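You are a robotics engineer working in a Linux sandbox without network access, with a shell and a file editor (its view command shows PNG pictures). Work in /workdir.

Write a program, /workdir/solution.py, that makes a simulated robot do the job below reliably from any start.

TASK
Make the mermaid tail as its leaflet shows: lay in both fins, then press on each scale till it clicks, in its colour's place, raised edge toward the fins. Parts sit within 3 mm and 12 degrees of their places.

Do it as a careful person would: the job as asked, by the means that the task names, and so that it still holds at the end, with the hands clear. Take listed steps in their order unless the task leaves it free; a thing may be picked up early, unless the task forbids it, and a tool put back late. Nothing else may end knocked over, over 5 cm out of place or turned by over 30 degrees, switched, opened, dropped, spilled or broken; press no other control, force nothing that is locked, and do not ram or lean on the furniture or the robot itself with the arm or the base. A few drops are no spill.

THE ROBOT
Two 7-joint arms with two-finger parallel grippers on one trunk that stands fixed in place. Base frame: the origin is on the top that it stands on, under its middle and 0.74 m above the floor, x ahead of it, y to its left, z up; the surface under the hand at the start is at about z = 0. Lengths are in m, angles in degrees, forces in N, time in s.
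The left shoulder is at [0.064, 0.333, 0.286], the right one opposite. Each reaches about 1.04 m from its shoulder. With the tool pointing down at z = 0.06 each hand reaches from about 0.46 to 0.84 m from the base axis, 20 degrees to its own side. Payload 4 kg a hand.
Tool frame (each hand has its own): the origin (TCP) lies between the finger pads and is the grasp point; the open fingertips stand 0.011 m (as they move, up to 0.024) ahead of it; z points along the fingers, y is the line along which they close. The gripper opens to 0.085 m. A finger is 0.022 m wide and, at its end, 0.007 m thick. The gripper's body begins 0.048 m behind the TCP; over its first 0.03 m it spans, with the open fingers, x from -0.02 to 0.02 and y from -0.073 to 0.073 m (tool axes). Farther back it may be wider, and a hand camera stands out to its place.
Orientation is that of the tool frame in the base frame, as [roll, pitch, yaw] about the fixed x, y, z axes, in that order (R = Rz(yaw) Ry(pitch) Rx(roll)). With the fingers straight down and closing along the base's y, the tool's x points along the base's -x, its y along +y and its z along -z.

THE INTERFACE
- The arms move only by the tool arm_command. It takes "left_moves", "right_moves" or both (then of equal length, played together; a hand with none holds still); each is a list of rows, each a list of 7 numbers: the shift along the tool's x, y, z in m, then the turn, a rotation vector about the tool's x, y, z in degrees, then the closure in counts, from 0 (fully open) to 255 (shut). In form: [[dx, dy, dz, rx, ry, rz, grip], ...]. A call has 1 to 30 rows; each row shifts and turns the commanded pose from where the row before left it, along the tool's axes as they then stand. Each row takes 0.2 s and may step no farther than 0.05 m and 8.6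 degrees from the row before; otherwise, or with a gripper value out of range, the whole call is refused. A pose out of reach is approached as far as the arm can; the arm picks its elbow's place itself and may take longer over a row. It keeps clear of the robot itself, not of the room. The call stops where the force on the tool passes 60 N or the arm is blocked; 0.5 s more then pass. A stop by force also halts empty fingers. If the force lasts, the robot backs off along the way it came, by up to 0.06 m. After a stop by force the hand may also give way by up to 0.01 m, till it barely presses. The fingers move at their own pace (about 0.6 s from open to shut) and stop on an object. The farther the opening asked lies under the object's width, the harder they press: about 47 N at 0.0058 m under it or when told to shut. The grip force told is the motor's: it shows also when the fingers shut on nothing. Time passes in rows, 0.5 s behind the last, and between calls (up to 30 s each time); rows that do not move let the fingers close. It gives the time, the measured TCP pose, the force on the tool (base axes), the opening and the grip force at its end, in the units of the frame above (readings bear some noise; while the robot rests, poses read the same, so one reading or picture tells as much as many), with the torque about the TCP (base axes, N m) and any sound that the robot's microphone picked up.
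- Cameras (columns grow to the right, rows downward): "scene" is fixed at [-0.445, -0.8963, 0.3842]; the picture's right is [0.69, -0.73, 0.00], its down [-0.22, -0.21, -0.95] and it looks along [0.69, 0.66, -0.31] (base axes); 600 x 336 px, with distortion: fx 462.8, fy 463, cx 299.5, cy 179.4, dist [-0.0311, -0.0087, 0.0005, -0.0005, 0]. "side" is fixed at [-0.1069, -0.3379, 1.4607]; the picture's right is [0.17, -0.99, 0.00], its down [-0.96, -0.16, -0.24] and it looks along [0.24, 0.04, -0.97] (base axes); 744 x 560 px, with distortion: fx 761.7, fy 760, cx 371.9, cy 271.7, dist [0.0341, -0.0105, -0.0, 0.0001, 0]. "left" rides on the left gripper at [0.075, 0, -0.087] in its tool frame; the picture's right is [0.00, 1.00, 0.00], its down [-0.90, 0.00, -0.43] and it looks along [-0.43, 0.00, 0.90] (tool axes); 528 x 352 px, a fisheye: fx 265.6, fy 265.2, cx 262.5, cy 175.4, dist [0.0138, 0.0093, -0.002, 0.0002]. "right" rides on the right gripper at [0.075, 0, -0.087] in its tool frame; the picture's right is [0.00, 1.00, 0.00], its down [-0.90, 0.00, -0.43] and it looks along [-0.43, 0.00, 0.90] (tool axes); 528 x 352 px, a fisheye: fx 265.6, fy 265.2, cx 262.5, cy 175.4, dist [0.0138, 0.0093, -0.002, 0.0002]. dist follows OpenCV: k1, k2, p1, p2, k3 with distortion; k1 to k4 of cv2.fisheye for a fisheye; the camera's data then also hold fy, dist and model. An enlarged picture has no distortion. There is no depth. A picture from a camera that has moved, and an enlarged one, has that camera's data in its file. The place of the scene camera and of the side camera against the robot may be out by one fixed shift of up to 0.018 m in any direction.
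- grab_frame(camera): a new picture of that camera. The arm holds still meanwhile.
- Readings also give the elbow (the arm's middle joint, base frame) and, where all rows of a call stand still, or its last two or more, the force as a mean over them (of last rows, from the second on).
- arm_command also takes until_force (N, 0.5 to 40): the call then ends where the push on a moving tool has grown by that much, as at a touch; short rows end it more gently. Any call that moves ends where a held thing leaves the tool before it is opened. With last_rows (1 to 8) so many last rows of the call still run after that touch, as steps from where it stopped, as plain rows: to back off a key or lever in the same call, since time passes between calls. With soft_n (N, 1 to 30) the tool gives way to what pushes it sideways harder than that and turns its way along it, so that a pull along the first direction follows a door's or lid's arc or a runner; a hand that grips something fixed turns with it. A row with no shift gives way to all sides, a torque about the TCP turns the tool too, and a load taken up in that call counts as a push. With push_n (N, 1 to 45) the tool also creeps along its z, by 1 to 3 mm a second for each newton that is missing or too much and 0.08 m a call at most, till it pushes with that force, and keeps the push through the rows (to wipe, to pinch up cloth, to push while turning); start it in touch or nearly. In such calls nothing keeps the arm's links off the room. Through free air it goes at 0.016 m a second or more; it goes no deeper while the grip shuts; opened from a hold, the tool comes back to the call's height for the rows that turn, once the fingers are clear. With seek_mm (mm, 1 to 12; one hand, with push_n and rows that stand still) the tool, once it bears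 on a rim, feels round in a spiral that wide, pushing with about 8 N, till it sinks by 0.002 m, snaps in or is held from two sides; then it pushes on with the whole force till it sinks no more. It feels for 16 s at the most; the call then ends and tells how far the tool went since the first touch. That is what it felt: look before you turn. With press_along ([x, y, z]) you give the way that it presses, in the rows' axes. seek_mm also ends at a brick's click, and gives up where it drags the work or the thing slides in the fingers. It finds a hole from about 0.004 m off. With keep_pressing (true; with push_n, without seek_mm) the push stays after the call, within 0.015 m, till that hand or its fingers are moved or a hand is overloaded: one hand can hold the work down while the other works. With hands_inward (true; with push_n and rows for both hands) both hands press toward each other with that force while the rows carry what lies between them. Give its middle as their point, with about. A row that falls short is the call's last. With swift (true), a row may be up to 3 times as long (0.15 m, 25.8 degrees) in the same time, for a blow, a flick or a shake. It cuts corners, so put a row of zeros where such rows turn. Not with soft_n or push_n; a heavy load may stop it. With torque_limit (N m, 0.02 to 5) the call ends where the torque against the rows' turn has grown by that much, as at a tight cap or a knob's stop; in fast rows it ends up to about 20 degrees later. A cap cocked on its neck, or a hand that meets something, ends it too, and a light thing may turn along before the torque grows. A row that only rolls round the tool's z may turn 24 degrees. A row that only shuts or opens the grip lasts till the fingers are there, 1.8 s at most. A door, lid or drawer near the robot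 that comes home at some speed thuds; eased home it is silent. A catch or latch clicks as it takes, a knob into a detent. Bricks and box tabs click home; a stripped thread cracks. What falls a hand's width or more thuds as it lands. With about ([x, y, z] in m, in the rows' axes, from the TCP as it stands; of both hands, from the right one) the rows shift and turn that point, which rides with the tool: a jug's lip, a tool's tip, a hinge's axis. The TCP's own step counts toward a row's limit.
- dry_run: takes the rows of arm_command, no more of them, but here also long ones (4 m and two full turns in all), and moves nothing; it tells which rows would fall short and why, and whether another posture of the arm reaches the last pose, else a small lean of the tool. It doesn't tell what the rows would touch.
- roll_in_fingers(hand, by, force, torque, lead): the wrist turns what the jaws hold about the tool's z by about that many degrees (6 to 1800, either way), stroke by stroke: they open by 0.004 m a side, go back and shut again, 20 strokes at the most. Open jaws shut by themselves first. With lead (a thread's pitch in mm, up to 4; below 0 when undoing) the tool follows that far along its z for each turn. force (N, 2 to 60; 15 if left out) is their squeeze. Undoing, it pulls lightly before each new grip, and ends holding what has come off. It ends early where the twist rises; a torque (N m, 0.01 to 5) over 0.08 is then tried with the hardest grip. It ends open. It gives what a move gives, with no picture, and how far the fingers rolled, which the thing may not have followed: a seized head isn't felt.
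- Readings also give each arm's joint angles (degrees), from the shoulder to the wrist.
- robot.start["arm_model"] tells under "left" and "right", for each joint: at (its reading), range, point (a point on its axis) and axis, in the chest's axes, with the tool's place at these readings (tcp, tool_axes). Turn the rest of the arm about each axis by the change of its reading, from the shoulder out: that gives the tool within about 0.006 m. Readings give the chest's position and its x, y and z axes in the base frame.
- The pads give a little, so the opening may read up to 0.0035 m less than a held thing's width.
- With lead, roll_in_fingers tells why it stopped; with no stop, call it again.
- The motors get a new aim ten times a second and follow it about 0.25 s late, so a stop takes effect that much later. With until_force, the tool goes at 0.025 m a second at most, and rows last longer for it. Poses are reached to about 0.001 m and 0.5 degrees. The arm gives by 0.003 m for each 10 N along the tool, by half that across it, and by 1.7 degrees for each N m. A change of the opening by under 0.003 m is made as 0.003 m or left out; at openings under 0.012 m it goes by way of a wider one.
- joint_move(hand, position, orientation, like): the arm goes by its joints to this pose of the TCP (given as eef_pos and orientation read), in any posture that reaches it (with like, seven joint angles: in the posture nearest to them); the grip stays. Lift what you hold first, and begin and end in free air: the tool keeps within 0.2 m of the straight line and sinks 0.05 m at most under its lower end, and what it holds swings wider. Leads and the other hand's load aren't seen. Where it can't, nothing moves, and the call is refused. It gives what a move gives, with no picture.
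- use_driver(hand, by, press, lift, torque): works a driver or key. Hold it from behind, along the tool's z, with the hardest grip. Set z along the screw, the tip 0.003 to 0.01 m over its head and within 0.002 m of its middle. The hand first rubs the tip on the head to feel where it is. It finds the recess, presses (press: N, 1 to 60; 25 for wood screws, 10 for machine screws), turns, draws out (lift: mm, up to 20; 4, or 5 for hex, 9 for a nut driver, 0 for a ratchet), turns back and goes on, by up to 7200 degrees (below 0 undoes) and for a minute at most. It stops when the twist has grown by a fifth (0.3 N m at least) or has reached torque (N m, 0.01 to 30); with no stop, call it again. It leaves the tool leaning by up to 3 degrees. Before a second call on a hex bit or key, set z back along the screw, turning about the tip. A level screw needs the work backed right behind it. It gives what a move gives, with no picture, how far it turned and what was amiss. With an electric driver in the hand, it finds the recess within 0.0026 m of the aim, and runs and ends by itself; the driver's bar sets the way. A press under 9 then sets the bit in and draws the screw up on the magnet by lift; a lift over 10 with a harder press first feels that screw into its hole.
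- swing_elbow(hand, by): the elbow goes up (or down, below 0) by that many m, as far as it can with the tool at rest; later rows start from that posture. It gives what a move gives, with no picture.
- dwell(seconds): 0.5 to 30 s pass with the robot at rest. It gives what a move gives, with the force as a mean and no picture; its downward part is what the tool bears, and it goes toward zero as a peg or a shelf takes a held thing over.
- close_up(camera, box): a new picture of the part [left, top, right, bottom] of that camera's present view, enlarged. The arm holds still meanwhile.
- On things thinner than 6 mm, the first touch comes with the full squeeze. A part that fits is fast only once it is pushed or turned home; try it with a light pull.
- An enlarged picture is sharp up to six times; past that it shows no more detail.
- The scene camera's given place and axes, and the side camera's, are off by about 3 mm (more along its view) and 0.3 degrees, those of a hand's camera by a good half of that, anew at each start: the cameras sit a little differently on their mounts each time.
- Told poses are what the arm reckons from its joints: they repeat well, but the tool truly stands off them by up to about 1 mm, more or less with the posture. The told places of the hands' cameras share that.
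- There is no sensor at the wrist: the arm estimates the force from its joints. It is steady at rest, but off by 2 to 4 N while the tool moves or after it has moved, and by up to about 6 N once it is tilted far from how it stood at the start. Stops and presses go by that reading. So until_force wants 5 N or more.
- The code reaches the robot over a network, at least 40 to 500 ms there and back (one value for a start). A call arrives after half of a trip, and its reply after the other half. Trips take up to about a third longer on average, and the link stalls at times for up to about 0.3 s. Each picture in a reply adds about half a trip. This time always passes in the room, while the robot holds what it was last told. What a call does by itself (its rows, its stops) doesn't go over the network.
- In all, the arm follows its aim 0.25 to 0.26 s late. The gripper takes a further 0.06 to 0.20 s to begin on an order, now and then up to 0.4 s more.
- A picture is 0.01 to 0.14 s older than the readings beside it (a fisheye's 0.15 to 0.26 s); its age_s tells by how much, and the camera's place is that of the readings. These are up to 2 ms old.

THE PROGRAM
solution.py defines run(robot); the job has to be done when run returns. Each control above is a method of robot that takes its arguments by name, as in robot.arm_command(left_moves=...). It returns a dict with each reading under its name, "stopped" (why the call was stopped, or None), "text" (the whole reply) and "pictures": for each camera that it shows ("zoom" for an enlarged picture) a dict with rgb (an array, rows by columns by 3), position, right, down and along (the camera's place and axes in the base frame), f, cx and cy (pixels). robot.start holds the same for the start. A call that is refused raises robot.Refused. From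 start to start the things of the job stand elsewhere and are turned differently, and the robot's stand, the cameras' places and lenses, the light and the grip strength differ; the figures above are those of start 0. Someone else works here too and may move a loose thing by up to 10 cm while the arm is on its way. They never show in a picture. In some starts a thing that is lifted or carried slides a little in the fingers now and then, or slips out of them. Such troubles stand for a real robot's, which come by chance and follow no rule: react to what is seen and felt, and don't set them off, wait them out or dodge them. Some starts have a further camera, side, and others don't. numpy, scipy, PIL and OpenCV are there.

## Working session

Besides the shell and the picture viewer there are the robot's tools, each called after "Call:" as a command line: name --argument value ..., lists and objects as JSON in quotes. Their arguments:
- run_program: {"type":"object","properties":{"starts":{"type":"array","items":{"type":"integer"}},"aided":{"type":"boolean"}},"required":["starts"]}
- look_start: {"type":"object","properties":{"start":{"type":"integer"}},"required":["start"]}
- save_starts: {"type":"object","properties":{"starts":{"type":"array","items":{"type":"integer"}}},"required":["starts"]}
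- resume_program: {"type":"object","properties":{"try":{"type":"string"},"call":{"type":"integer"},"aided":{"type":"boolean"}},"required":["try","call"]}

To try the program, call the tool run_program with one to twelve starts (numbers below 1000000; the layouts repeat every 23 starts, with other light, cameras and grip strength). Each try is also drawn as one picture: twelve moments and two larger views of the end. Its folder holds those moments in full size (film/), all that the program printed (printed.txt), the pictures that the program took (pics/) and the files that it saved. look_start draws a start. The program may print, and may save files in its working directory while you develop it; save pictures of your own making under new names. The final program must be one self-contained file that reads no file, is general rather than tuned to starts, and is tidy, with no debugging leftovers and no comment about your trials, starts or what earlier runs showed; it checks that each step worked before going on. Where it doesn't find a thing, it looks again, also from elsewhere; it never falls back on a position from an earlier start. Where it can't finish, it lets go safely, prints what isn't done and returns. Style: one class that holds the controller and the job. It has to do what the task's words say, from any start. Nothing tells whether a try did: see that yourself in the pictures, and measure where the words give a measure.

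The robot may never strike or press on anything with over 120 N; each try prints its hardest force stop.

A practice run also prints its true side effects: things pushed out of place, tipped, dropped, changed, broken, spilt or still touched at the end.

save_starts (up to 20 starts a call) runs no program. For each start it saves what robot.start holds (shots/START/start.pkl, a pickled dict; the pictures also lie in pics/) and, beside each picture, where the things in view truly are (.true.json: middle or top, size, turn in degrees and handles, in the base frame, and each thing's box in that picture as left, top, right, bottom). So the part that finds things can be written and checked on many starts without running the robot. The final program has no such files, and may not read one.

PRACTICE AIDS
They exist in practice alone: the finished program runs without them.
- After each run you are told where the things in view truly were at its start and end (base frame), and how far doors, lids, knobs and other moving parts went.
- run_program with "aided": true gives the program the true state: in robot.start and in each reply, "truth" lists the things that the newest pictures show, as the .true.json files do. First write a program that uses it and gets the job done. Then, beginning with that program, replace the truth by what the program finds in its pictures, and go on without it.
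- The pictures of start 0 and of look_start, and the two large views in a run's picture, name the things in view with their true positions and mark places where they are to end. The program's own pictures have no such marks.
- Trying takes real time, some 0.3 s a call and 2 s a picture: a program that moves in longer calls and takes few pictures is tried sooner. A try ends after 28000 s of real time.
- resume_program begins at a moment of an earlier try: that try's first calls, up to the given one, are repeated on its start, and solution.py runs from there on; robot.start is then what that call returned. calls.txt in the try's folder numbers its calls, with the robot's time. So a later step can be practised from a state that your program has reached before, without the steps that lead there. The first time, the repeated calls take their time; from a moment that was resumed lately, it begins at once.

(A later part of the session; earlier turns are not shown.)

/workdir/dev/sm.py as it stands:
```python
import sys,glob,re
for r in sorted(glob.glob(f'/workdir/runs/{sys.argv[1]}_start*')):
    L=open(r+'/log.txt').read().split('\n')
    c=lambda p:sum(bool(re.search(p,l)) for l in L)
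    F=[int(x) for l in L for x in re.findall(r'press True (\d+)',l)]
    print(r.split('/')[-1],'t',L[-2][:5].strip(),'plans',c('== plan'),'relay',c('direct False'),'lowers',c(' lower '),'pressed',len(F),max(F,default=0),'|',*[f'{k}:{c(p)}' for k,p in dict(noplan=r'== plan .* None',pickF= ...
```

Call:
run_program --starts '[2084,1853,4602,4603,4605,4607,4609,4616,4617,4618,4619,4621]'

```text
start 2084: the program ran to its end; ended at 3295 s after 1611 calls; force stops 0; side effects: none; picture: runs/040_start2084/film.png
truly, at the start (base frame, m): tail form middle [0.259, 0.102, 0.01], turned -91.0 degrees; tail fin middle [0.48, 0.258, 0.005], turned -83.0 degrees; tail fin middle [0.44, 0.053, 0.005], turned -69.0 degrees; purple tail scale middle [0.386, 0.396, 0.022], turned -155.0 degrees; pink tail scale middle [0.461, -0.223, 0.01], turned 160.0 degrees; pink tail scale middle [0.47, 0.26, 0.02], turned 113.0 degrees; purple tail scale middle [0.356, 0.307, 0.011], turned -160.0 degrees; pink tail scale middle [0.278, -0.312, 0.022], turned -32.0 degrees; white tail scale middle [0.297, -0.386, 0.01], turned 172.0 degrees; pink tail scale middle [0.133, -0.242, 0.01], turned -142.0 degrees; purple tail scale middle [0.447, 0.037, 0.02], turned 110.0 degrees; pink tail scale middle [0.465, 0.488, 0.01], turned -127.0 degrees; pink tail scale middle [0.248, 0.586, 0.01], turned -29.0 degrees; purple tail scale middle [0.187, -0.136, 0.011], turned 63.0 degrees; white tail scale middle [0.459, -0.332, 0.01], turned -108.0 degrees; pink tail scale middle [0.421, 0.134, 0.01], turned -27.0 degrees
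truly, at the end (base frame, m): tail form middle [0.259, 0.102, 0.01], turned -91.0 degrees; tail fin middle [0.207, -0.002, 0.019], turned -133.0 degrees; tail fin middle [0.306, -0.003, 0.019], turned -49.0 degrees; purple tail scale middle [0.386, 0.396, 0.022], turned -155.0 degrees; pink tail scale middle [0.284, 0.164, 0.024], turned -91.0 degrees; pink tail scale middle [0.26, 0.131, 0.024], turned -92.0 degrees; purple tail scale middle [0.192, 0.235, 0.024], turned -91.0 degrees; pink tail scale middle [0.214, 0.2, 0.024], turned -92.0 degrees; white tail scale middle [0.213, 0.132, 0.024], turned -92.0 degrees; pink tail scale middle [0.441, 0.04, 0.01], turned -91.0 degrees; purple tail scale middle [0.258, 0.063, 0.024], turned -92.0 degrees; pink tail scale middle [0.308, 0.198, 0.024], turned -92.0 degrees; pink tail scale middle [0.239, 0.234, 0.024], turned -91.0 degrees; purple tail scale middle [0.331, 0.163, 0.024], turned -92.0 degrees; white tail scale middle [0.236, 0.098, 0.024], turned -92.0 degrees; pink tail scale middle [0.237, 0.166, 0.024], turned -92.0 degrees
Stopped: the pink scale 3 of row 6 could not be put in. Not done: pink scale 3 of row 6, purple scale 4 of row
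laid 17 3159s real

start 1853: the program ran to its end; ended at 2185 s after 1077 calls; force stops 0; side effects: none; picture: runs/040_start1853/film.png
truly, at the start (base frame, m): tail form middle [0.305, -0.005, 0.01], turned -90.0 degrees; tail fin middle [0.502, 0.075, 0.005], turned -96.0 degrees; tail fin middle [0.582, -0.225, 0.005], turned -110.0 degrees; purple tail scale middle [0.531, 0.032, 0.01], turned -85.0 degrees; pink tail scale middle [0.27, -0.387, 0.022], turned -90.0 degrees; pink tail scale middle [0.134, 0.205, 0.01], turned -37.0 degrees; purple tail scale middle [0.372, 0.326, 0.022], turned 147.0 degrees; pink tail scale middle [0.314, -0.455, 0.01], turned -63.0 degrees; white tail scale middle [0.389, -0.221, 0.022], turned -97.0 degrees; pink tail scale middle [0.456, -0.466, 0.01], turned -174.0 degrees; purple tail scale middle [0.383, -0.306, 0.022], turned -97.0 degrees; pink tail scale middle [0.375, 0.436, 0.012], turned 51.0 degrees; pink tail scale middle [0.231, 0.482, 0.01], turned 150.0 degrees; purple tail scale middle [0.473, -0.064, 0.01], turned -65.0 degrees; white tail scale middle [0.154, -0.172, 0.01], turned 153.0 degrees; pink tail scale middle [0.415, 0.205, 0.016], turned -69.0 degrees
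truly, at the end (base frame, m): tail form middle [0.305, -0.005, 0.01], turned -90.0 degrees; tail fin middle [0.354, -0.111, 0.019], turned -48.0 degrees; tail fin middle [0.256, -0.109, 0.019], turned -132.0 degrees; purple tail scale middle [0.235, 0.126, 0.024], turned -91.0 degrees; pink tail scale middle [0.305, 0.024, 0.024], turned -90.0 degrees; pink tail scale middle [0.258, 0.092, 0.024], turned -91.0 degrees; purple tail scale middle [0.376, 0.058, 0.024], turned -91.0 degrees; pink tail scale middle [0.352, 0.092, 0.024], turned -89.0 degrees; white tail scale middle [0.282, -0.01, 0.024], turned -90.0 degrees; pink tail scale middle [0.282, 0.126, 0.024], turned -91.0 degrees; purple tail scale middle [0.235, 0.058, 0.024], turned -91.0 degrees; pink tail scale middle [0.282, 0.058, 0.024], turned -90.0 degrees; pink tail scale middle [0.329, 0.058, 0.024], turned -91.0 degrees; purple tail scale middle [0.305, -0.044, 0.024], turned -91.0 degrees; white tail scale middle [0.352, 0.024, 0.024], turned -90.0 degrees; pink tail scale middle [0.329, 0.126, 0.024], turned -91.0 degrees
laid 19 2031s real

start 4602: the program ran to its end; ended at 2149 s after 1139 calls; force stops 0; side effects: none; picture: runs/040_start4602/film.png
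truly, at the start (base frame, m): tail form middle [0.305, -0.105, 0.01], turned -90.0 degrees; tail fin middle [0.48, 0.191, 0.005], turned 69.0 degrees; tail fin middle [0.498, -0.381, 0.005], turned 2.0 degrees; purple tail scale middle [0.278, 0.261, 0.022], turned -11.0 degrees; pink tail scale middle [0.152, -0.428, 0.01], turned -119.0 degrees; pink tail scale middle [0.394, 0.127, 0.022], turned -163.0 degrees; purple tail scale middle [0.217, 0.145, 0.022], turned 147.0 degrees; pink tail scale middle [0.234, -0.574, 0.01], turned -60.0 degrees; white tail scale middle [0.458, -0.443, 0.01], turned -171.0 degrees; pink tail scale middle [0.16, -0.319, 0.01], turned -85.0 degrees; purple tail scale middle [0.371, -0.479, 0.022], turned 121.0 degrees; pink tail scale middle [0.157, 0.301, 0.01], turned -73.0 degrees; pink tail scale middle [0.345, 0.377, 0.01], turned 169.0 degrees; purple tail scale middle [0.482, -0.303, 0.01], turned -110.0 degrees; white tail scale middle [0.456, -0.54, 0.01], turned -140.0 degrees; pink tail scale middle [0.452, -0.008, 0.01], turned 80.0 degrees
truly, at the end (base frame, m): tail form middle [0.305, -0.105, 0.01], turned -90.0 degrees; tail fin middle [0.354, -0.21, 0.019], turned -48.0 degrees; tail fin middle [0.255, -0.21, 0.019], turned -132.0 degrees; purple tail scale middle [0.376, -0.042, 0.024], turned -91.0 degrees; pink tail scale middle [0.282, -0.042, 0.024], turned -91.0 degrees; pink tail scale middle [0.305, -0.076, 0.024], turned -91.0 degrees; purple tail scale middle [0.376, 0.026, 0.024], turned -90.0 degrees; pink tail scale middle [0.352, -0.008, 0.024], turned -90.0 degrees; white tail scale middle [0.329, -0.11, 0.024], turned -90.0 degrees; pink tail scale middle [0.329, 0.026, 0.024], turned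 -90.0 degrees; purple tail scale middle [0.235, 0.026, 0.024], turned -91.0 degrees; pink tail scale middle [0.282, 0.026, 0.024], turned -90.0 degrees; pink tail scale middle [0.329, -0.042, 0.024], turned -91.0 degrees; purple tail scale middle [0.305, -0.144, 0.024], turned -91.0 degrees; white tail scale middle [0.282, -0.11, 0.024], turned -92.0 degrees; pink tail scale middle [0.258, -0.008, 0.024], turned -90.0 degrees
laid 19 1955s real

start 4603: the program ran to its end; ended at 1775 s after 936 calls; force stops 0; side effects: none; picture: runs/040_start4603/film.png
truly, at the start (base frame, m): tail form middle [0.305, -0.006, 0.01], turned -92.0 degrees; tail fin middle [0.483, 0.132, 0.005], turned -103.0 degrees; tail fin middle [0.475, -0.058, 0.005], turned -78.0 degrees; purple tail scale middle [0.323, 0.357, 0.022], turned 55.0 degrees; pink tail scale middle [0.442, -0.348, 0.01], turned 85.0 degrees; pink tail scale middle [0.153, 0.039, 0.01], turned -121.0 degrees; purple tail scale middle [0.143, 0.244, 0.01], turned -90.0 degrees; pink tail scale middle [0.494, -0.226, 0.01], turned 97.0 degrees; white tail scale middle [0.324, -0.23, 0.022], turned -141.0 degrees; pink tail scale middle [0.379, -0.489, 0.01], turned 66.0 degrees; purple tail scale middle [0.167, -0.366, 0.01], turned -169.0 degrees; pink tail scale middle [0.214, 0.277, 0.022], turned 70.0 degrees; pink tail scale middle [0.334, 0.48, 0.01], turned 133.0 degrees; purple tail scale middle [0.318, -0.328, 0.022], turned -150.0 degrees; white tail scale middle [0.166, -0.47, 0.01], turned 69.0 degrees; pink tail scale middle [0.46, 0.021, 0.01], turned 54.0 degrees
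truly, at the end (base frame, m): tail form middle [0.305, -0.006, 0.01], turned -92.0 degrees; tail fin middle [0.252, -0.109, 0.019], turned -134.0 degrees; tail fin middle [0.352, -0.112, 0.019], turned -51.0 degrees; purple tail scale middle [0.237, 0.059, 0.024], turned -91.0 degrees; pink tail scale middle [0.331, 0.056, 0.024], turned -92.0 degrees; pink tail scale middle [0.284, 0.058, 0.024], turned -93.0 degrees; purple tail scale middle [0.378, 0.055, 0.024], turned -93.0 degrees; pink tail scale middle [0.286, 0.126, 0.024], turned -92.0 degrees; white tail scale middle [0.282, -0.01, 0.024], turned -92.0 degrees; pink tail scale middle [0.356, 0.089, 0.024], turned -91.0 degrees; purple tail scale middle [0.38, 0.123, 0.024], turned -87.0 degrees; pink tail scale middle [0.306, 0.023, 0.024], turned -93.0 degrees; pink tail scale middle [0.333, 0.124, 0.024], turned -92.0 degrees; purple tail scale middle [0.304, -0.045, 0.024], turned -92.0 degrees; white tail scale middle [0.259, 0.025, 0.024], turned -92.0 degrees; pink tail scale middle [0.262, 0.093, 0.024], turned -92.0 degrees
laid 19 1647s real

start 4605: the program ran to its end; ended at 1833 s after 879 calls; force stops 0; side effects: none; picture: runs/040_start4605/film.png
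truly, at the start (base frame, m): tail form middle [0.314, -0.194, 0.01], turned -89.0 degrees; tail fin middle [0.477, -0.173, 0.005], turned -87.0 degrees; tail fin middle [0.46, -0.296, 0.005], turned -89.0 degrees; purple tail scale middle [0.429, 0.055, 0.01], turned 160.0 degrees; pink tail scale middle [0.454, -0.606, 0.01], turned 42.0 degrees; pink tail scale middle [0.138, -0.089, 0.01], turned 139.0 degrees; purple tail scale middle [0.136, 0.092, 0.01], turned -142.0 degrees; pink tail scale middle [0.418, -0.679, 0.01], turned -79.0 degrees; white tail scale middle [0.304, -0.7, 0.01], turned 33.0 degrees; pink tail scale middle [0.14, -0.647, 0.01], turned 43.0 degrees; purple tail scale middle [0.155, -0.205, 0.01], turned 132.0 degrees; pink tail scale middle [0.199, 0.276, 0.01], turned 121.0 degrees; pink tail scale middle [0.24, 0.126, 0.022], turned 128.0 degrees; purple tail scale middle [0.471, -0.277, 0.02], turned 51.0 degrees; white tail scale middle [0.243, -0.475, 0.022], turned 101.0 degrees; pink tail scale middle [0.421, 0.194, 0.01], turned 169.0 degrees
truly, at the end (base frame, m): tail form middle [0.314, -0.194, 0.01], turned -89.0 degrees; tail fin middle [0.265, -0.299, 0.019], turned -132.0 degrees; tail fin middle [0.365, -0.298, 0.019], turned -47.0 degrees; purple tail scale middle [0.384, -0.13, 0.024], turned -91.0 degrees; pink tail scale middle [0.337, -0.131, 0.024], turned -89.0 degrees; pink tail scale middle [0.289, -0.063, 0.024], turned -90.0 degrees; purple tail scale middle [0.243, -0.131, 0.024], turned -90.0 degrees; pink tail scale middle [0.36, -0.096, 0.024], turned -89.0 degrees; white tail scale middle [0.361, -0.164, 0.024], turned -90.0 degrees; pink tail scale middle [0.266, -0.097, 0.024], turned -89.0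 degrees; purple tail scale middle [0.383, -0.062, 0.024], turned -90.0 degrees; pink tail scale middle [0.29, -0.131, 0.024], turned -90.0 degrees; pink tail scale middle [0.314, -0.165, 0.024], turned -90.0 degrees; purple tail scale middle [0.315, -0.233, 0.024], turned -90.0 degrees; white tail scale middle [0.291, -0.199, 0.024], turned -90.0 degrees; pink tail scale middle [0.336, -0.063, 0.024], turned -90.0 degrees
laid 19 1632s real

start 4607: the program ran to its end; ended at 1884 s after 976 calls; force stops 0; side effects: none; picture: runs/040_start4607/film.png
truly, at the start (base frame, m): tail form middle [0.305, -0.005, 0.01], turned -90.0 degrees; tail fin middle [0.467, 0.137, 0.005], turned -69.0 degrees; tail fin middle [0.459, -0.171, 0.005], turned -91.0 degrees; purple tail scale middle [0.476, 0.283, 0.01], turned 122.0 degrees; pink tail scale middle [0.366, -0.474, 0.01], turned -2.0 degrees; pink tail scale middle [0.405, 0.393, 0.022], turned 159.0 degrees; purple tail scale middle [0.19, 0.223, 0.011], turned 76.0 degrees; pink tail scale middle [0.165, -0.099, 0.01], turned 177.0 degrees; white tail scale middle [0.239, -0.224, 0.022], turned -138.0 degrees; pink tail scale middle [0.193, -0.436, 0.01], turned 107.0 degrees; purple tail scale middle [0.49, -0.171, 0.011], turned -14.0 degrees; pink tail scale middle [0.344, 0.32, 0.022], turned 24.0 degrees; pink tail scale middle [0.161, 0.346, 0.01], turned -78.0 degrees; purple tail scale middle [0.358, -0.226, 0.022], turned 65.0 degrees; white tail scale middle [0.487, -0.275, 0.01], turned 38.0 degrees; pink tail scale middle [0.469, -0.018, 0.01], turned 54.0 degrees
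truly, at the end (base frame, m): tail form middle [0.305, -0.005, 0.01], turned -90.0 degrees; tail fin middle [0.355, -0.111, 0.019], turned -48.0 degrees; tail fin middle [0.255, -0.11, 0.019], turned -132.0 degrees; purple tail scale middle [0.235, 0.126, 0.024], turned -92.0 degrees; pink tail scale middle [0.258, 0.092, 0.024], turned -90.0 degrees; pink tail scale middle [0.305, 0.024, 0.024], turned -90.0 degrees; purple tail scale middle [0.305, -0.044, 0.024], turned -91.0 degrees; pink tail scale middle [0.282, 0.058, 0.024], turned -91.0 degrees; white tail scale middle [0.282, -0.01, 0.024], turned -90.0 degrees; pink tail scale middle [0.352, 0.092, 0.024], turned -90.0 degrees; purple tail scale middle [0.376, 0.058, 0.024], turned -91.0 degrees; pink tail scale middle [0.282, 0.126, 0.024], turned -90.0 degrees; pink tail scale middle [0.329, 0.126, 0.024], turned -87.0 degrees; purple tail scale middle [0.235, 0.058, 0.024], turned -89.0 degrees; white tail scale middle [0.258, 0.024, 0.024], turned -89.0 degrees; pink tail scale middle [0.329, 0.058, 0.024], turned -93.0 degrees
laid 19 1797s real

start 4609: the program ran to its end; ended at 2042 s after 949 calls; force stops 0; side effects: none; picture: runs/040_start4609/film.png
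truly, at the start (base frame, m): tail form middle [0.265, -0.026, 0.01], turned -93.0 degrees; tail fin middle [0.465, 0.13, 0.005], turned -90.0 degrees; tail fin middle [0.483, -0.442, 0.005], turned 71.0 degrees; purple tail scale middle [0.428, 0.137, 0.012], turned 164.0 degrees; pink tail scale middle [0.467, -0.401, 0.011], turned 140.0 degrees; pink tail scale middle [0.453, -0.036, 0.01], turned -106.0 degrees; purple tail scale middle [0.453, 0.217, 0.01], turned 152.0 degrees; pink tail scale middle [0.188, -0.411, 0.011], turned 79.0 degrees; white tail scale middle [0.419, -0.294, 0.01], turned -162.0 degrees; pink tail scale middle [0.391, -0.49, 0.01], turned -175.0 degrees; purple tail scale middle [0.28, -0.461, 0.01], turned -79.0 degrees; pink tail scale middle [0.157, 0.196, 0.01], turned 25.0 degrees; pink tail scale middle [0.381, 0.446, 0.01], turned 127.0 degrees; purple tail scale middle [0.471, -0.156, 0.01], turned -159.0 degrees; white tail scale middle [0.17, -0.313, 0.01], turned 137.0 degrees; pink tail scale middle [0.206, 0.389, 0.022], turned 134.0 degrees
truly, at the end (base frame, m): tail form middle [0.265, -0.026, 0.01], turned -93.0 degrees; tail fin middle [0.309, -0.135, 0.019], turned -51.0 degrees; tail fin middle [0.21, -0.128, 0.019], turned -135.0 degrees; purple tail scale middle [0.263, -0.065, 0.024], turned -94.0 degrees; pink tail scale middle [0.293, 0.035, 0.024], turned -93.0 degrees; pink tail scale middle [0.267, 0.003, 0.024], turned -94.0 degrees; purple tail scale middle [0.339, 0.033, 0.024], turned -94.0 degrees; pink tail scale middle [0.249, 0.106, 0.024], turned -93.0 degrees; white tail scale middle [0.242, -0.03, 0.024], turned -94.0 degrees; pink tail scale middle [0.224, 0.073, 0.024], turned -94.0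 degrees; purple tail scale middle [0.343, 0.1, 0.024], turned -94.0 degrees; pink tail scale middle [0.318, 0.068, 0.024], turned -94.0 degrees; pink tail scale middle [0.296, 0.103, 0.024], turned -94.0 degrees; purple tail scale middle [0.199, 0.041, 0.024], turned -93.0 degrees; white tail scale middle [0.271, 0.071, 0.024], turned -94.0 degrees; pink tail scale middle [0.246, 0.038, 0.024], turned -93.0 degrees
laid 19 1898s real

start 4616: the program ran to its end; ended at 1905 s after 895 calls; force stops 0; side effects: none; picture: runs/040_start4616/film.png
truly, at the start (base frame, m): tail form middle [0.305, -0.005, 0.01], turned -90.0 degrees; tail fin middle [0.471, 0.088, 0.005], turned 94.0 degrees; tail fin middle [0.472, -0.189, 0.005], turned 81.0 degrees; purple tail scale middle [0.483, 0.215, 0.01], turned -88.0 degrees; pink tail scale middle [0.369, -0.353, 0.022], turned -86.0 degrees; pink tail scale middle [0.315, 0.211, 0.022], turned -25.0 degrees; purple tail scale middle [0.459, 0.319, 0.01], turned 117.0 degrees; pink tail scale middle [0.158, -0.388, 0.01], turned 88.0 degrees; white tail scale middle [0.153, -0.149, 0.01], turned -72.0 degrees; pink tail scale middle [0.449, -0.353, 0.01], turned -173.0 degrees; purple tail scale middle [0.179, -0.469, 0.01], turned -50.0 degrees; pink tail scale middle [0.164, 0.335, 0.01], turned -60.0 degrees; pink tail scale middle [0.381, 0.375, 0.022], turned -122.0 degrees; purple tail scale middle [0.16, -0.282, 0.01], turned 114.0 degrees; white tail scale middle [0.468, -0.435, 0.01], turned 126.0 degrees; pink tail scale middle [0.296, 0.324, 0.022], turned -80.0 degrees
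truly, at the end (base frame, m): tail form middle [0.284, -0.047, 0.01], turned -90.0 degrees; tail fin middle [0.493, 0.088, 0.005], turned 100.0 degrees; tail fin middle [0.334, -0.153, 0.019], turned -48.0 degrees; purple tail scale middle [0.483, 0.215, 0.01], turned -88.0 degrees; pink tail scale middle [0.369, -0.353, 0.022], turned -86.0 degrees; pink tail scale middle [0.315, 0.211, 0.022], turned -25.0 degrees; purple tail scale middle [0.459, 0.319, 0.01], turned 117.0 degrees; pink tail scale middle [0.158, -0.388, 0.01], turned 88.0 degrees; white tail scale middle [0.153, -0.149, 0.01], turned -72.0 degrees; pink tail scale middle [0.449, -0.353, 0.01], turned -173.0 degrees; purple tail scale middle [0.179, -0.469, 0.01], turned -50.0 degrees; pink tail scale middle [0.164, 0.335, 0.01], turned -60.0 degrees; pink tail scale middle [0.381, 0.375, 0.022], turned -122.0 degrees; purple tail scale middle [0.16, -0.282, 0.01], turned 114.0 degrees; white tail scale middle [0.468, -0.435, 0.01], turned 126.0 degrees; pink tail scale middle [0.296, 0.324, 0.022], turned -80.0 degrees
Stopped: the fin 2 could not be put in. Not done: fin 2, purple scale 1 of row 1, white scale 1 of row 2, whit
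laid 1 1512s real

start 4617: the program ran to its end; ended at 1878 s after 987 calls; force stops 0; side effects: none; picture: runs/040_start4617/film.png
truly, at the start (base frame, m): tail form middle [0.305, 0.095, 0.01], turned -90.0 degrees; tail fin middle [0.476, 0.293, 0.005], turned -98.0 degrees; tail fin middle [0.461, -0.018, 0.005], turned -81.0 degrees; purple tail scale middle [0.202, 0.567, 0.01], turned -163.0 degrees; pink tail scale middle [0.291, -0.387, 0.01], turned -71.0 degrees; pink tail scale middle [0.129, 0.423, 0.01], turned -13.0 degrees; purple tail scale middle [0.15, 0.214, 0.01], turned 95.0 degrees; pink tail scale middle [0.137, -0.232, 0.01], turned -112.0 degrees; white tail scale middle [0.401, -0.129, 0.022], turned 66.0 degrees; pink tail scale middle [0.329, -0.168, 0.022], turned -12.0 degrees; purple tail scale middle [0.403, -0.357, 0.01], turned -40.0 degrees; pink tail scale middle [0.327, 0.454, 0.022], turned 112.0 degrees; pink tail scale middle [0.261, 0.291, 0.012], turned -114.0 degrees; purple tail scale middle [0.243, -0.233, 0.022], turned 78.0 degrees; white tail scale middle [0.454, -0.249, 0.01], turned -35.0 degrees; pink tail scale middle [0.457, 0.116, 0.01], turned 69.0 degrees
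truly, at the end (base frame, m): tail form middle [0.286, 0.072, 0.01], turned -91.0 degrees; tail fin middle [0.335, -0.035, 0.019], turned -49.0 degrees; tail fin middle [0.235, -0.033, 0.019], turned -133.0 degrees; purple tail scale middle [0.357, 0.133, 0.024], turned -92.0 degrees; pink tail scale middle [0.24, 0.169, 0.024], turned -90.0 degrees; pink tail scale middle [0.264, 0.203, 0.024], turned -92.0 degrees; purple tail scale middle [0.286, 0.032, 0.024], turned -91.0 degrees; pink tail scale middle [0.311, 0.202, 0.024], turned -91.0 degrees; white tail scale middle [0.24, 0.101, 0.024], turned -91.0 degrees; pink tail scale middle [0.311, 0.134, 0.024], turned -93.0 degrees; purple tail scale middle [0.217, 0.203, 0.024], turned -91.0 degrees; pink tail scale middle [0.263, 0.135, 0.024], turned -91.0 degrees; pink tail scale middle [0.334, 0.168, 0.024], turned -91.0 degrees; purple tail scale middle [0.358, 0.201, 0.024], turned -92.0 degrees; white tail scale middle [0.31, 0.066, 0.024], turned -91.0 degrees; pink tail scale middle [0.287, 0.1, 0.024], turned -92.0 degrees
laid 19 1762s real

start 4618: the program ran to its end; ended at 1765 s after 891 calls; force stops 0; side effects: none; picture: runs/040_start4618/film.png
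truly, at the start (base frame, m): tail form middle [0.206, 0.093, 0.01], turned -95.0 degrees; tail fin middle [0.472, 0.243, 0.005], turned -111.0 degrees; tail fin middle [0.417, 0.057, 0.005], turned 132.0 degrees; purple tail scale middle [0.328, 0.568, 0.01], turned 66.0 degrees; pink tail scale middle [0.384, -0.368, 0.01], turned -122.0 degrees; pink tail scale middle [0.447, 0.101, 0.01], turned -13.0 degrees; purple tail scale middle [0.472, 0.372, 0.01], turned 126.0 degrees; pink tail scale middle [0.188, -0.378, 0.01], turned -113.0 degrees; white tail scale middle [0.296, -0.258, 0.022], turned 13.0 degrees; pink tail scale middle [0.46, -0.13, 0.01], turned -109.0 degrees; purple tail scale middle [0.139, -0.246, 0.01], turned -149.0 degrees; pink tail scale middle [0.396, 0.241, 0.01], turned -70.0 degrees; pink tail scale middle [0.161, 0.433, 0.01], turned -18.0 degrees; purple tail scale middle [0.169, -0.154, 0.01], turned 97.0 degrees; white tail scale middle [0.294, -0.369, 0.01], turned 136.0 degrees; pink tail scale middle [0.248, 0.554, 0.01], turned 9.0 degrees
truly, at the end (base frame, m): tail form middle [0.207, 0.093, 0.01], turned -95.0 degrees; tail fin middle [0.247, -0.016, 0.019], turned -53.0 degrees; tail fin middle [0.147, -0.007, 0.019], turned -137.0 degrees; purple tail scale middle [0.148, 0.23, 0.024], turned -94.0 degrees; pink tail scale middle [0.242, 0.221, 0.024], turned -96.0 degrees; pink tail scale middle [0.209, 0.122, 0.024], turned -95.0 degrees; purple tail scale middle [0.142, 0.162, 0.024], turned -95.0 degrees; pink tail scale middle [0.168, 0.194, 0.024], turned -95.0 degrees; white tail scale middle [0.256, 0.118, 0.024], turned -96.0 degrees; pink tail scale middle [0.189, 0.158, 0.024], turned -95.0 degrees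; purple tail scale middle [0.288, 0.217, 0.024], turned -96.0 degrees; pink tail scale middle [0.236, 0.154, 0.024], turned -96.0 degrees; pink tail scale middle [0.195, 0.225, 0.024], turned -94.0 degrees; purple tail scale middle [0.282, 0.149, 0.024], turned -95.0 degrees; white tail scale middle [0.183, 0.09, 0.024], turned -95.0 degrees; pink tail scale middle [0.262, 0.185, 0.024], turned -95.0 degrees
laid 19 1663s real

start 4619: the program ran to its end; ended at 2008 s after 961 calls; force stops 0; side effects: none; picture: runs/040_start4619/film.png
truly, at the start (base frame, m): tail form middle [0.268, 0.096, 0.01], turned -99.0 degrees; tail fin middle [0.474, 0.225, 0.005], turned -95.0 degrees; tail fin middle [0.455, -0.135, 0.005], turned -81.0 degrees; purple tail scale middle [0.483, 0.262, 0.019], turned 142.0 degrees; pink tail scale middle [0.496, -0.121, 0.012], turned 40.0 degrees; pink tail scale middle [0.456, 0.448, 0.01], turned 127.0 degrees; purple tail scale middle [0.156, 0.545, 0.01], turned -49.0 degrees; pink tail scale middle [0.179, -0.386, 0.01], turned 61.0 degrees; white tail scale middle [0.208, -0.288, 0.022], turned 101.0 degrees; pink tail scale middle [0.455, -0.328, 0.01], turned 23.0 degrees; purple tail scale middle [0.542, -0.249, 0.01], turned 18.0 degrees; pink tail scale middle [0.334, 0.573, 0.01], turned 92.0 degrees; pink tail scale middle [0.472, 0.352, 0.01], turned 154.0 degrees; purple tail scale middle [0.286, -0.242, 0.022], turned 94.0 degrees; white tail scale middle [0.452, -0.032, 0.01], turned -9.0 degrees; pink tail scale middle [0.38, 0.341, 0.022], turned -90.0 degrees
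truly, at the end (base frame, m): tail form middle [0.268, 0.096, 0.01], turned -99.0 degrees; tail fin middle [0.3, -0.015, 0.019], turned -57.0 degrees; tail fin middle [0.202, 0.0, 0.019], turned -141.0 degrees; purple tail scale middle [0.209, 0.169, 0.024], turned -100.0 degrees; pink tail scale middle [0.273, 0.125, 0.024], turned -99.0 degrees; pink tail scale middle [0.33, 0.184, 0.024], turned -98.0 degrees; purple tail scale middle [0.359, 0.214, 0.024], turned -100.0 degrees; pink tail scale middle [0.312, 0.221, 0.024], turned -99.0 degrees; white tail scale middle [0.319, 0.117, 0.024], turned -99.0 degrees; pink tail scale middle [0.255, 0.162, 0.024], turned -99.0 degrees; purple tail scale middle [0.22, 0.237, 0.024], turned -99.0 degrees; pink tail scale middle [0.266, 0.229, 0.024], turned -99.0 degrees; pink tail scale middle [0.237, 0.199, 0.024], turned -100.0 degrees; purple tail scale middle [0.348, 0.147, 0.024], turned -100.0 degrees; white tail scale middle [0.29, 0.087, 0.024], turned -100.0 degrees; pink tail scale middle [0.301, 0.154, 0.024], turned -100.0 degrees
laid 19 1820s real

start 4621: the program ran to its end; ended at 1821 s after 935 calls; force stops 0; side effects: none; picture: runs/040_start4621/film.png
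truly, at the start (base frame, m): tail form middle [0.305, -0.105, 0.01], turned -90.0 degrees; tail fin middle [0.473, -0.002, 0.005], turned -113.0 degrees; tail fin middle [0.456, -0.178, 0.005], turned 103.0 degrees; purple tail scale middle [0.293, 0.114, 0.022], turned -55.0 degrees; pink tail scale middle [0.363, -0.415, 0.022], turned -59.0 degrees; pink tail scale middle [0.467, 0.192, 0.01], turned -130.0 degrees; purple tail scale middle [0.156, -0.05, 0.01], turned 161.0 degrees; pink tail scale middle [0.143, -0.412, 0.01], turned -99.0 degrees; white tail scale middle [0.327, -0.571, 0.01], turned -115.0 degrees; pink tail scale middle [0.184, -0.57, 0.01], turned -27.0 degrees; purple tail scale middle [0.458, -0.37, 0.01], turned 10.0 degrees; pink tail scale middle [0.157, 0.314, 0.01], turned 113.0 degrees; pink tail scale middle [0.142, 0.191, 0.01], turned -23.0 degrees; purple tail scale middle [0.457, -0.491, 0.01], turned 62.0 degrees; white tail scale middle [0.269, -0.309, 0.012], turned 91.0 degrees; pink tail scale middle [0.385, 0.188, 0.022], turned 44.0 degrees
truly, at the end (base frame, m): tail form middle [0.305, -0.105, 0.01], turned -90.0 degrees; tail fin middle [0.353, -0.209, 0.019], turned -48.0 degrees; tail fin middle [0.255, -0.21, 0.019], turned -132.0 degrees; purple tail scale middle [0.375, -0.042, 0.024], turned -91.0 degrees; pink tail scale middle [0.281, -0.042, 0.024], turned -91.0 degrees; pink tail scale middle [0.328, -0.042, 0.024], turned -91.0 degrees; purple tail scale middle [0.234, -0.042, 0.024], turned -91.0 degrees; pink tail scale middle [0.328, 0.026, 0.024], turned -89.0 degrees; white tail scale middle [0.258, -0.076, 0.024], turned -90.0 degrees; pink tail scale middle [0.352, -0.008, 0.024], turned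 -91.0 degrees; purple tail scale middle [0.375, 0.026, 0.024], turned -90.0 degrees; pink tail scale middle [0.281, 0.026, 0.024], turned -91.0 degrees; pink tail scale middle [0.258, -0.008, 0.024], turned -91.0 degrees; purple tail scale middle [0.234, 0.026, 0.024], turned -90.0 degrees; white tail scale middle [0.281, -0.11, 0.024], turned -91.0 degrees; pink tail scale middle [0.305, -0.076, 0.024], turned -90.0 degrees
laid 19 1749s real
```

```bash
cd /workdir; python3 dev/sm.py 040; python3 dev/sm.py 031; wc -l src/*.py; ls runs/040_start4616
```

```text
040_start1853 t 2026 plans 29 relay 7 lowers 25 pressed 17 40 | pickF:1 holdF:2 travF:3 refused:1 left:4 search:4 odd:1
040_start2084 t 3155 plans 51 relay 29 lowers 73 pressed 15 45 | pickF:5 holdF:1 refused:5 odd:1
040_start4602 t 1953 plans 31 relay 5 lowers 34 pressed 17 35 | pickF:2 travF:4 refused:5 left:4 search:4 odd:1
040_start4603 t 1642 plans 23 relay 3 lowers 28 pressed 17 35 | holdF:1 travF:3 refused:6 left:1 search:1 odd:1
040_start4605 t 1630 plans 22 relay 2 lowers 21 pressed 17 43 | pickF:1 odd:1
040_start4607 t 1792 plans 24 relay 4 lowers 23 pressed 17 40 | holdF:1 travF:2 refused:8 left:1 search:1 odd:1
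040_start4609 t 1892 plans 25 relay 5 lowers 25 pressed 17 37 | odd:1
040_start4616 t 1508 plans 15 relay 1 lowers 1 pressed 0 0 | noplan:4 pickF:10 search:5 odd:3
040_start4617 t 1757 plans 24 relay 4 lowers 30 pressed 17 41 | travF:1 refused:2 odd:2
040_start4618 t 1658 plans 22 relay 2 lowers 22 pressed 17 35 | travF:1 refused:1 odd:1
040_start4619 t 1813 plans 24 relay 5 lowers 28 pressed 17 41 | pickF:1 refused:1 odd:1
040_start4621 t 1744 plans 23 relay 3 lowers 28 pressed 17 40 | pickF:1 odd:1
031_start2084 t 2292 plans 36 relay 8 lowers 62 pressed 17 42 | pickF:9 holdF:5 left:1 search:4 odd:1
031_start3002 t 1677 plans 25 relay 5 lowers 27 pressed 17 39 | pickF:1 holdF:1 left:1 search:1 odd:1
031_start3005 t 1919 plans 26 relay 3 lowers 44 pressed 17 41 | pickF:1 travF:2 left:3 search:3 odd:1
031_start3012 t 1588 plans 23 relay 4 lowers 23 pressed 17 40 | odd:1
031_start3013 t 1931 plans 27 relay 6 lowers 23 pressed 17 42 | pickF:2 holdF:2 travF:1 left:2 search:2 odd:1
031_start3024 t 1602 plans 22 relay 3 lowers 32 pressed 17 40 | pickF:1 holdF:1 odd:1
031_start3028 t 1787 plans 23 relay 2 lowers 27 pressed 17 36 | pickF:1 travF:1 left:2 search:1 odd:2
031_start3040 t 1925 plans 27 relay 5 lowers 24 pressed 17 42 | pickF:1 holdF:2 travF:2 left:2 search:2 odd:1
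031_start3046 t 1721 plans 24 relay 5 lowers 27 pressed 17 43 | odd:2
031_start3051 t 1816 plans 23 relay 2 lowers 21 pressed 17 42 | pickF:2 odd:1
031_start3058 t 1446 plans 23 relay 4 lowers 23 pressed 17 43 | odd:1
031_start3072 t 1929 plans 24 relay 4 lowers 23 pressed 17 41 | holdF:1 refused:1 left:1 search:1 odd:2
   97 src/1_poses.py
  123 src/2_robot.py
  146 src/3_parts.py
  337 src/4_vision.py
  828 src/5_job.py
 1531 total
calls.txt
film
film.png
log.txt
pics
printed.txt
rec.pkl
solution.py
```

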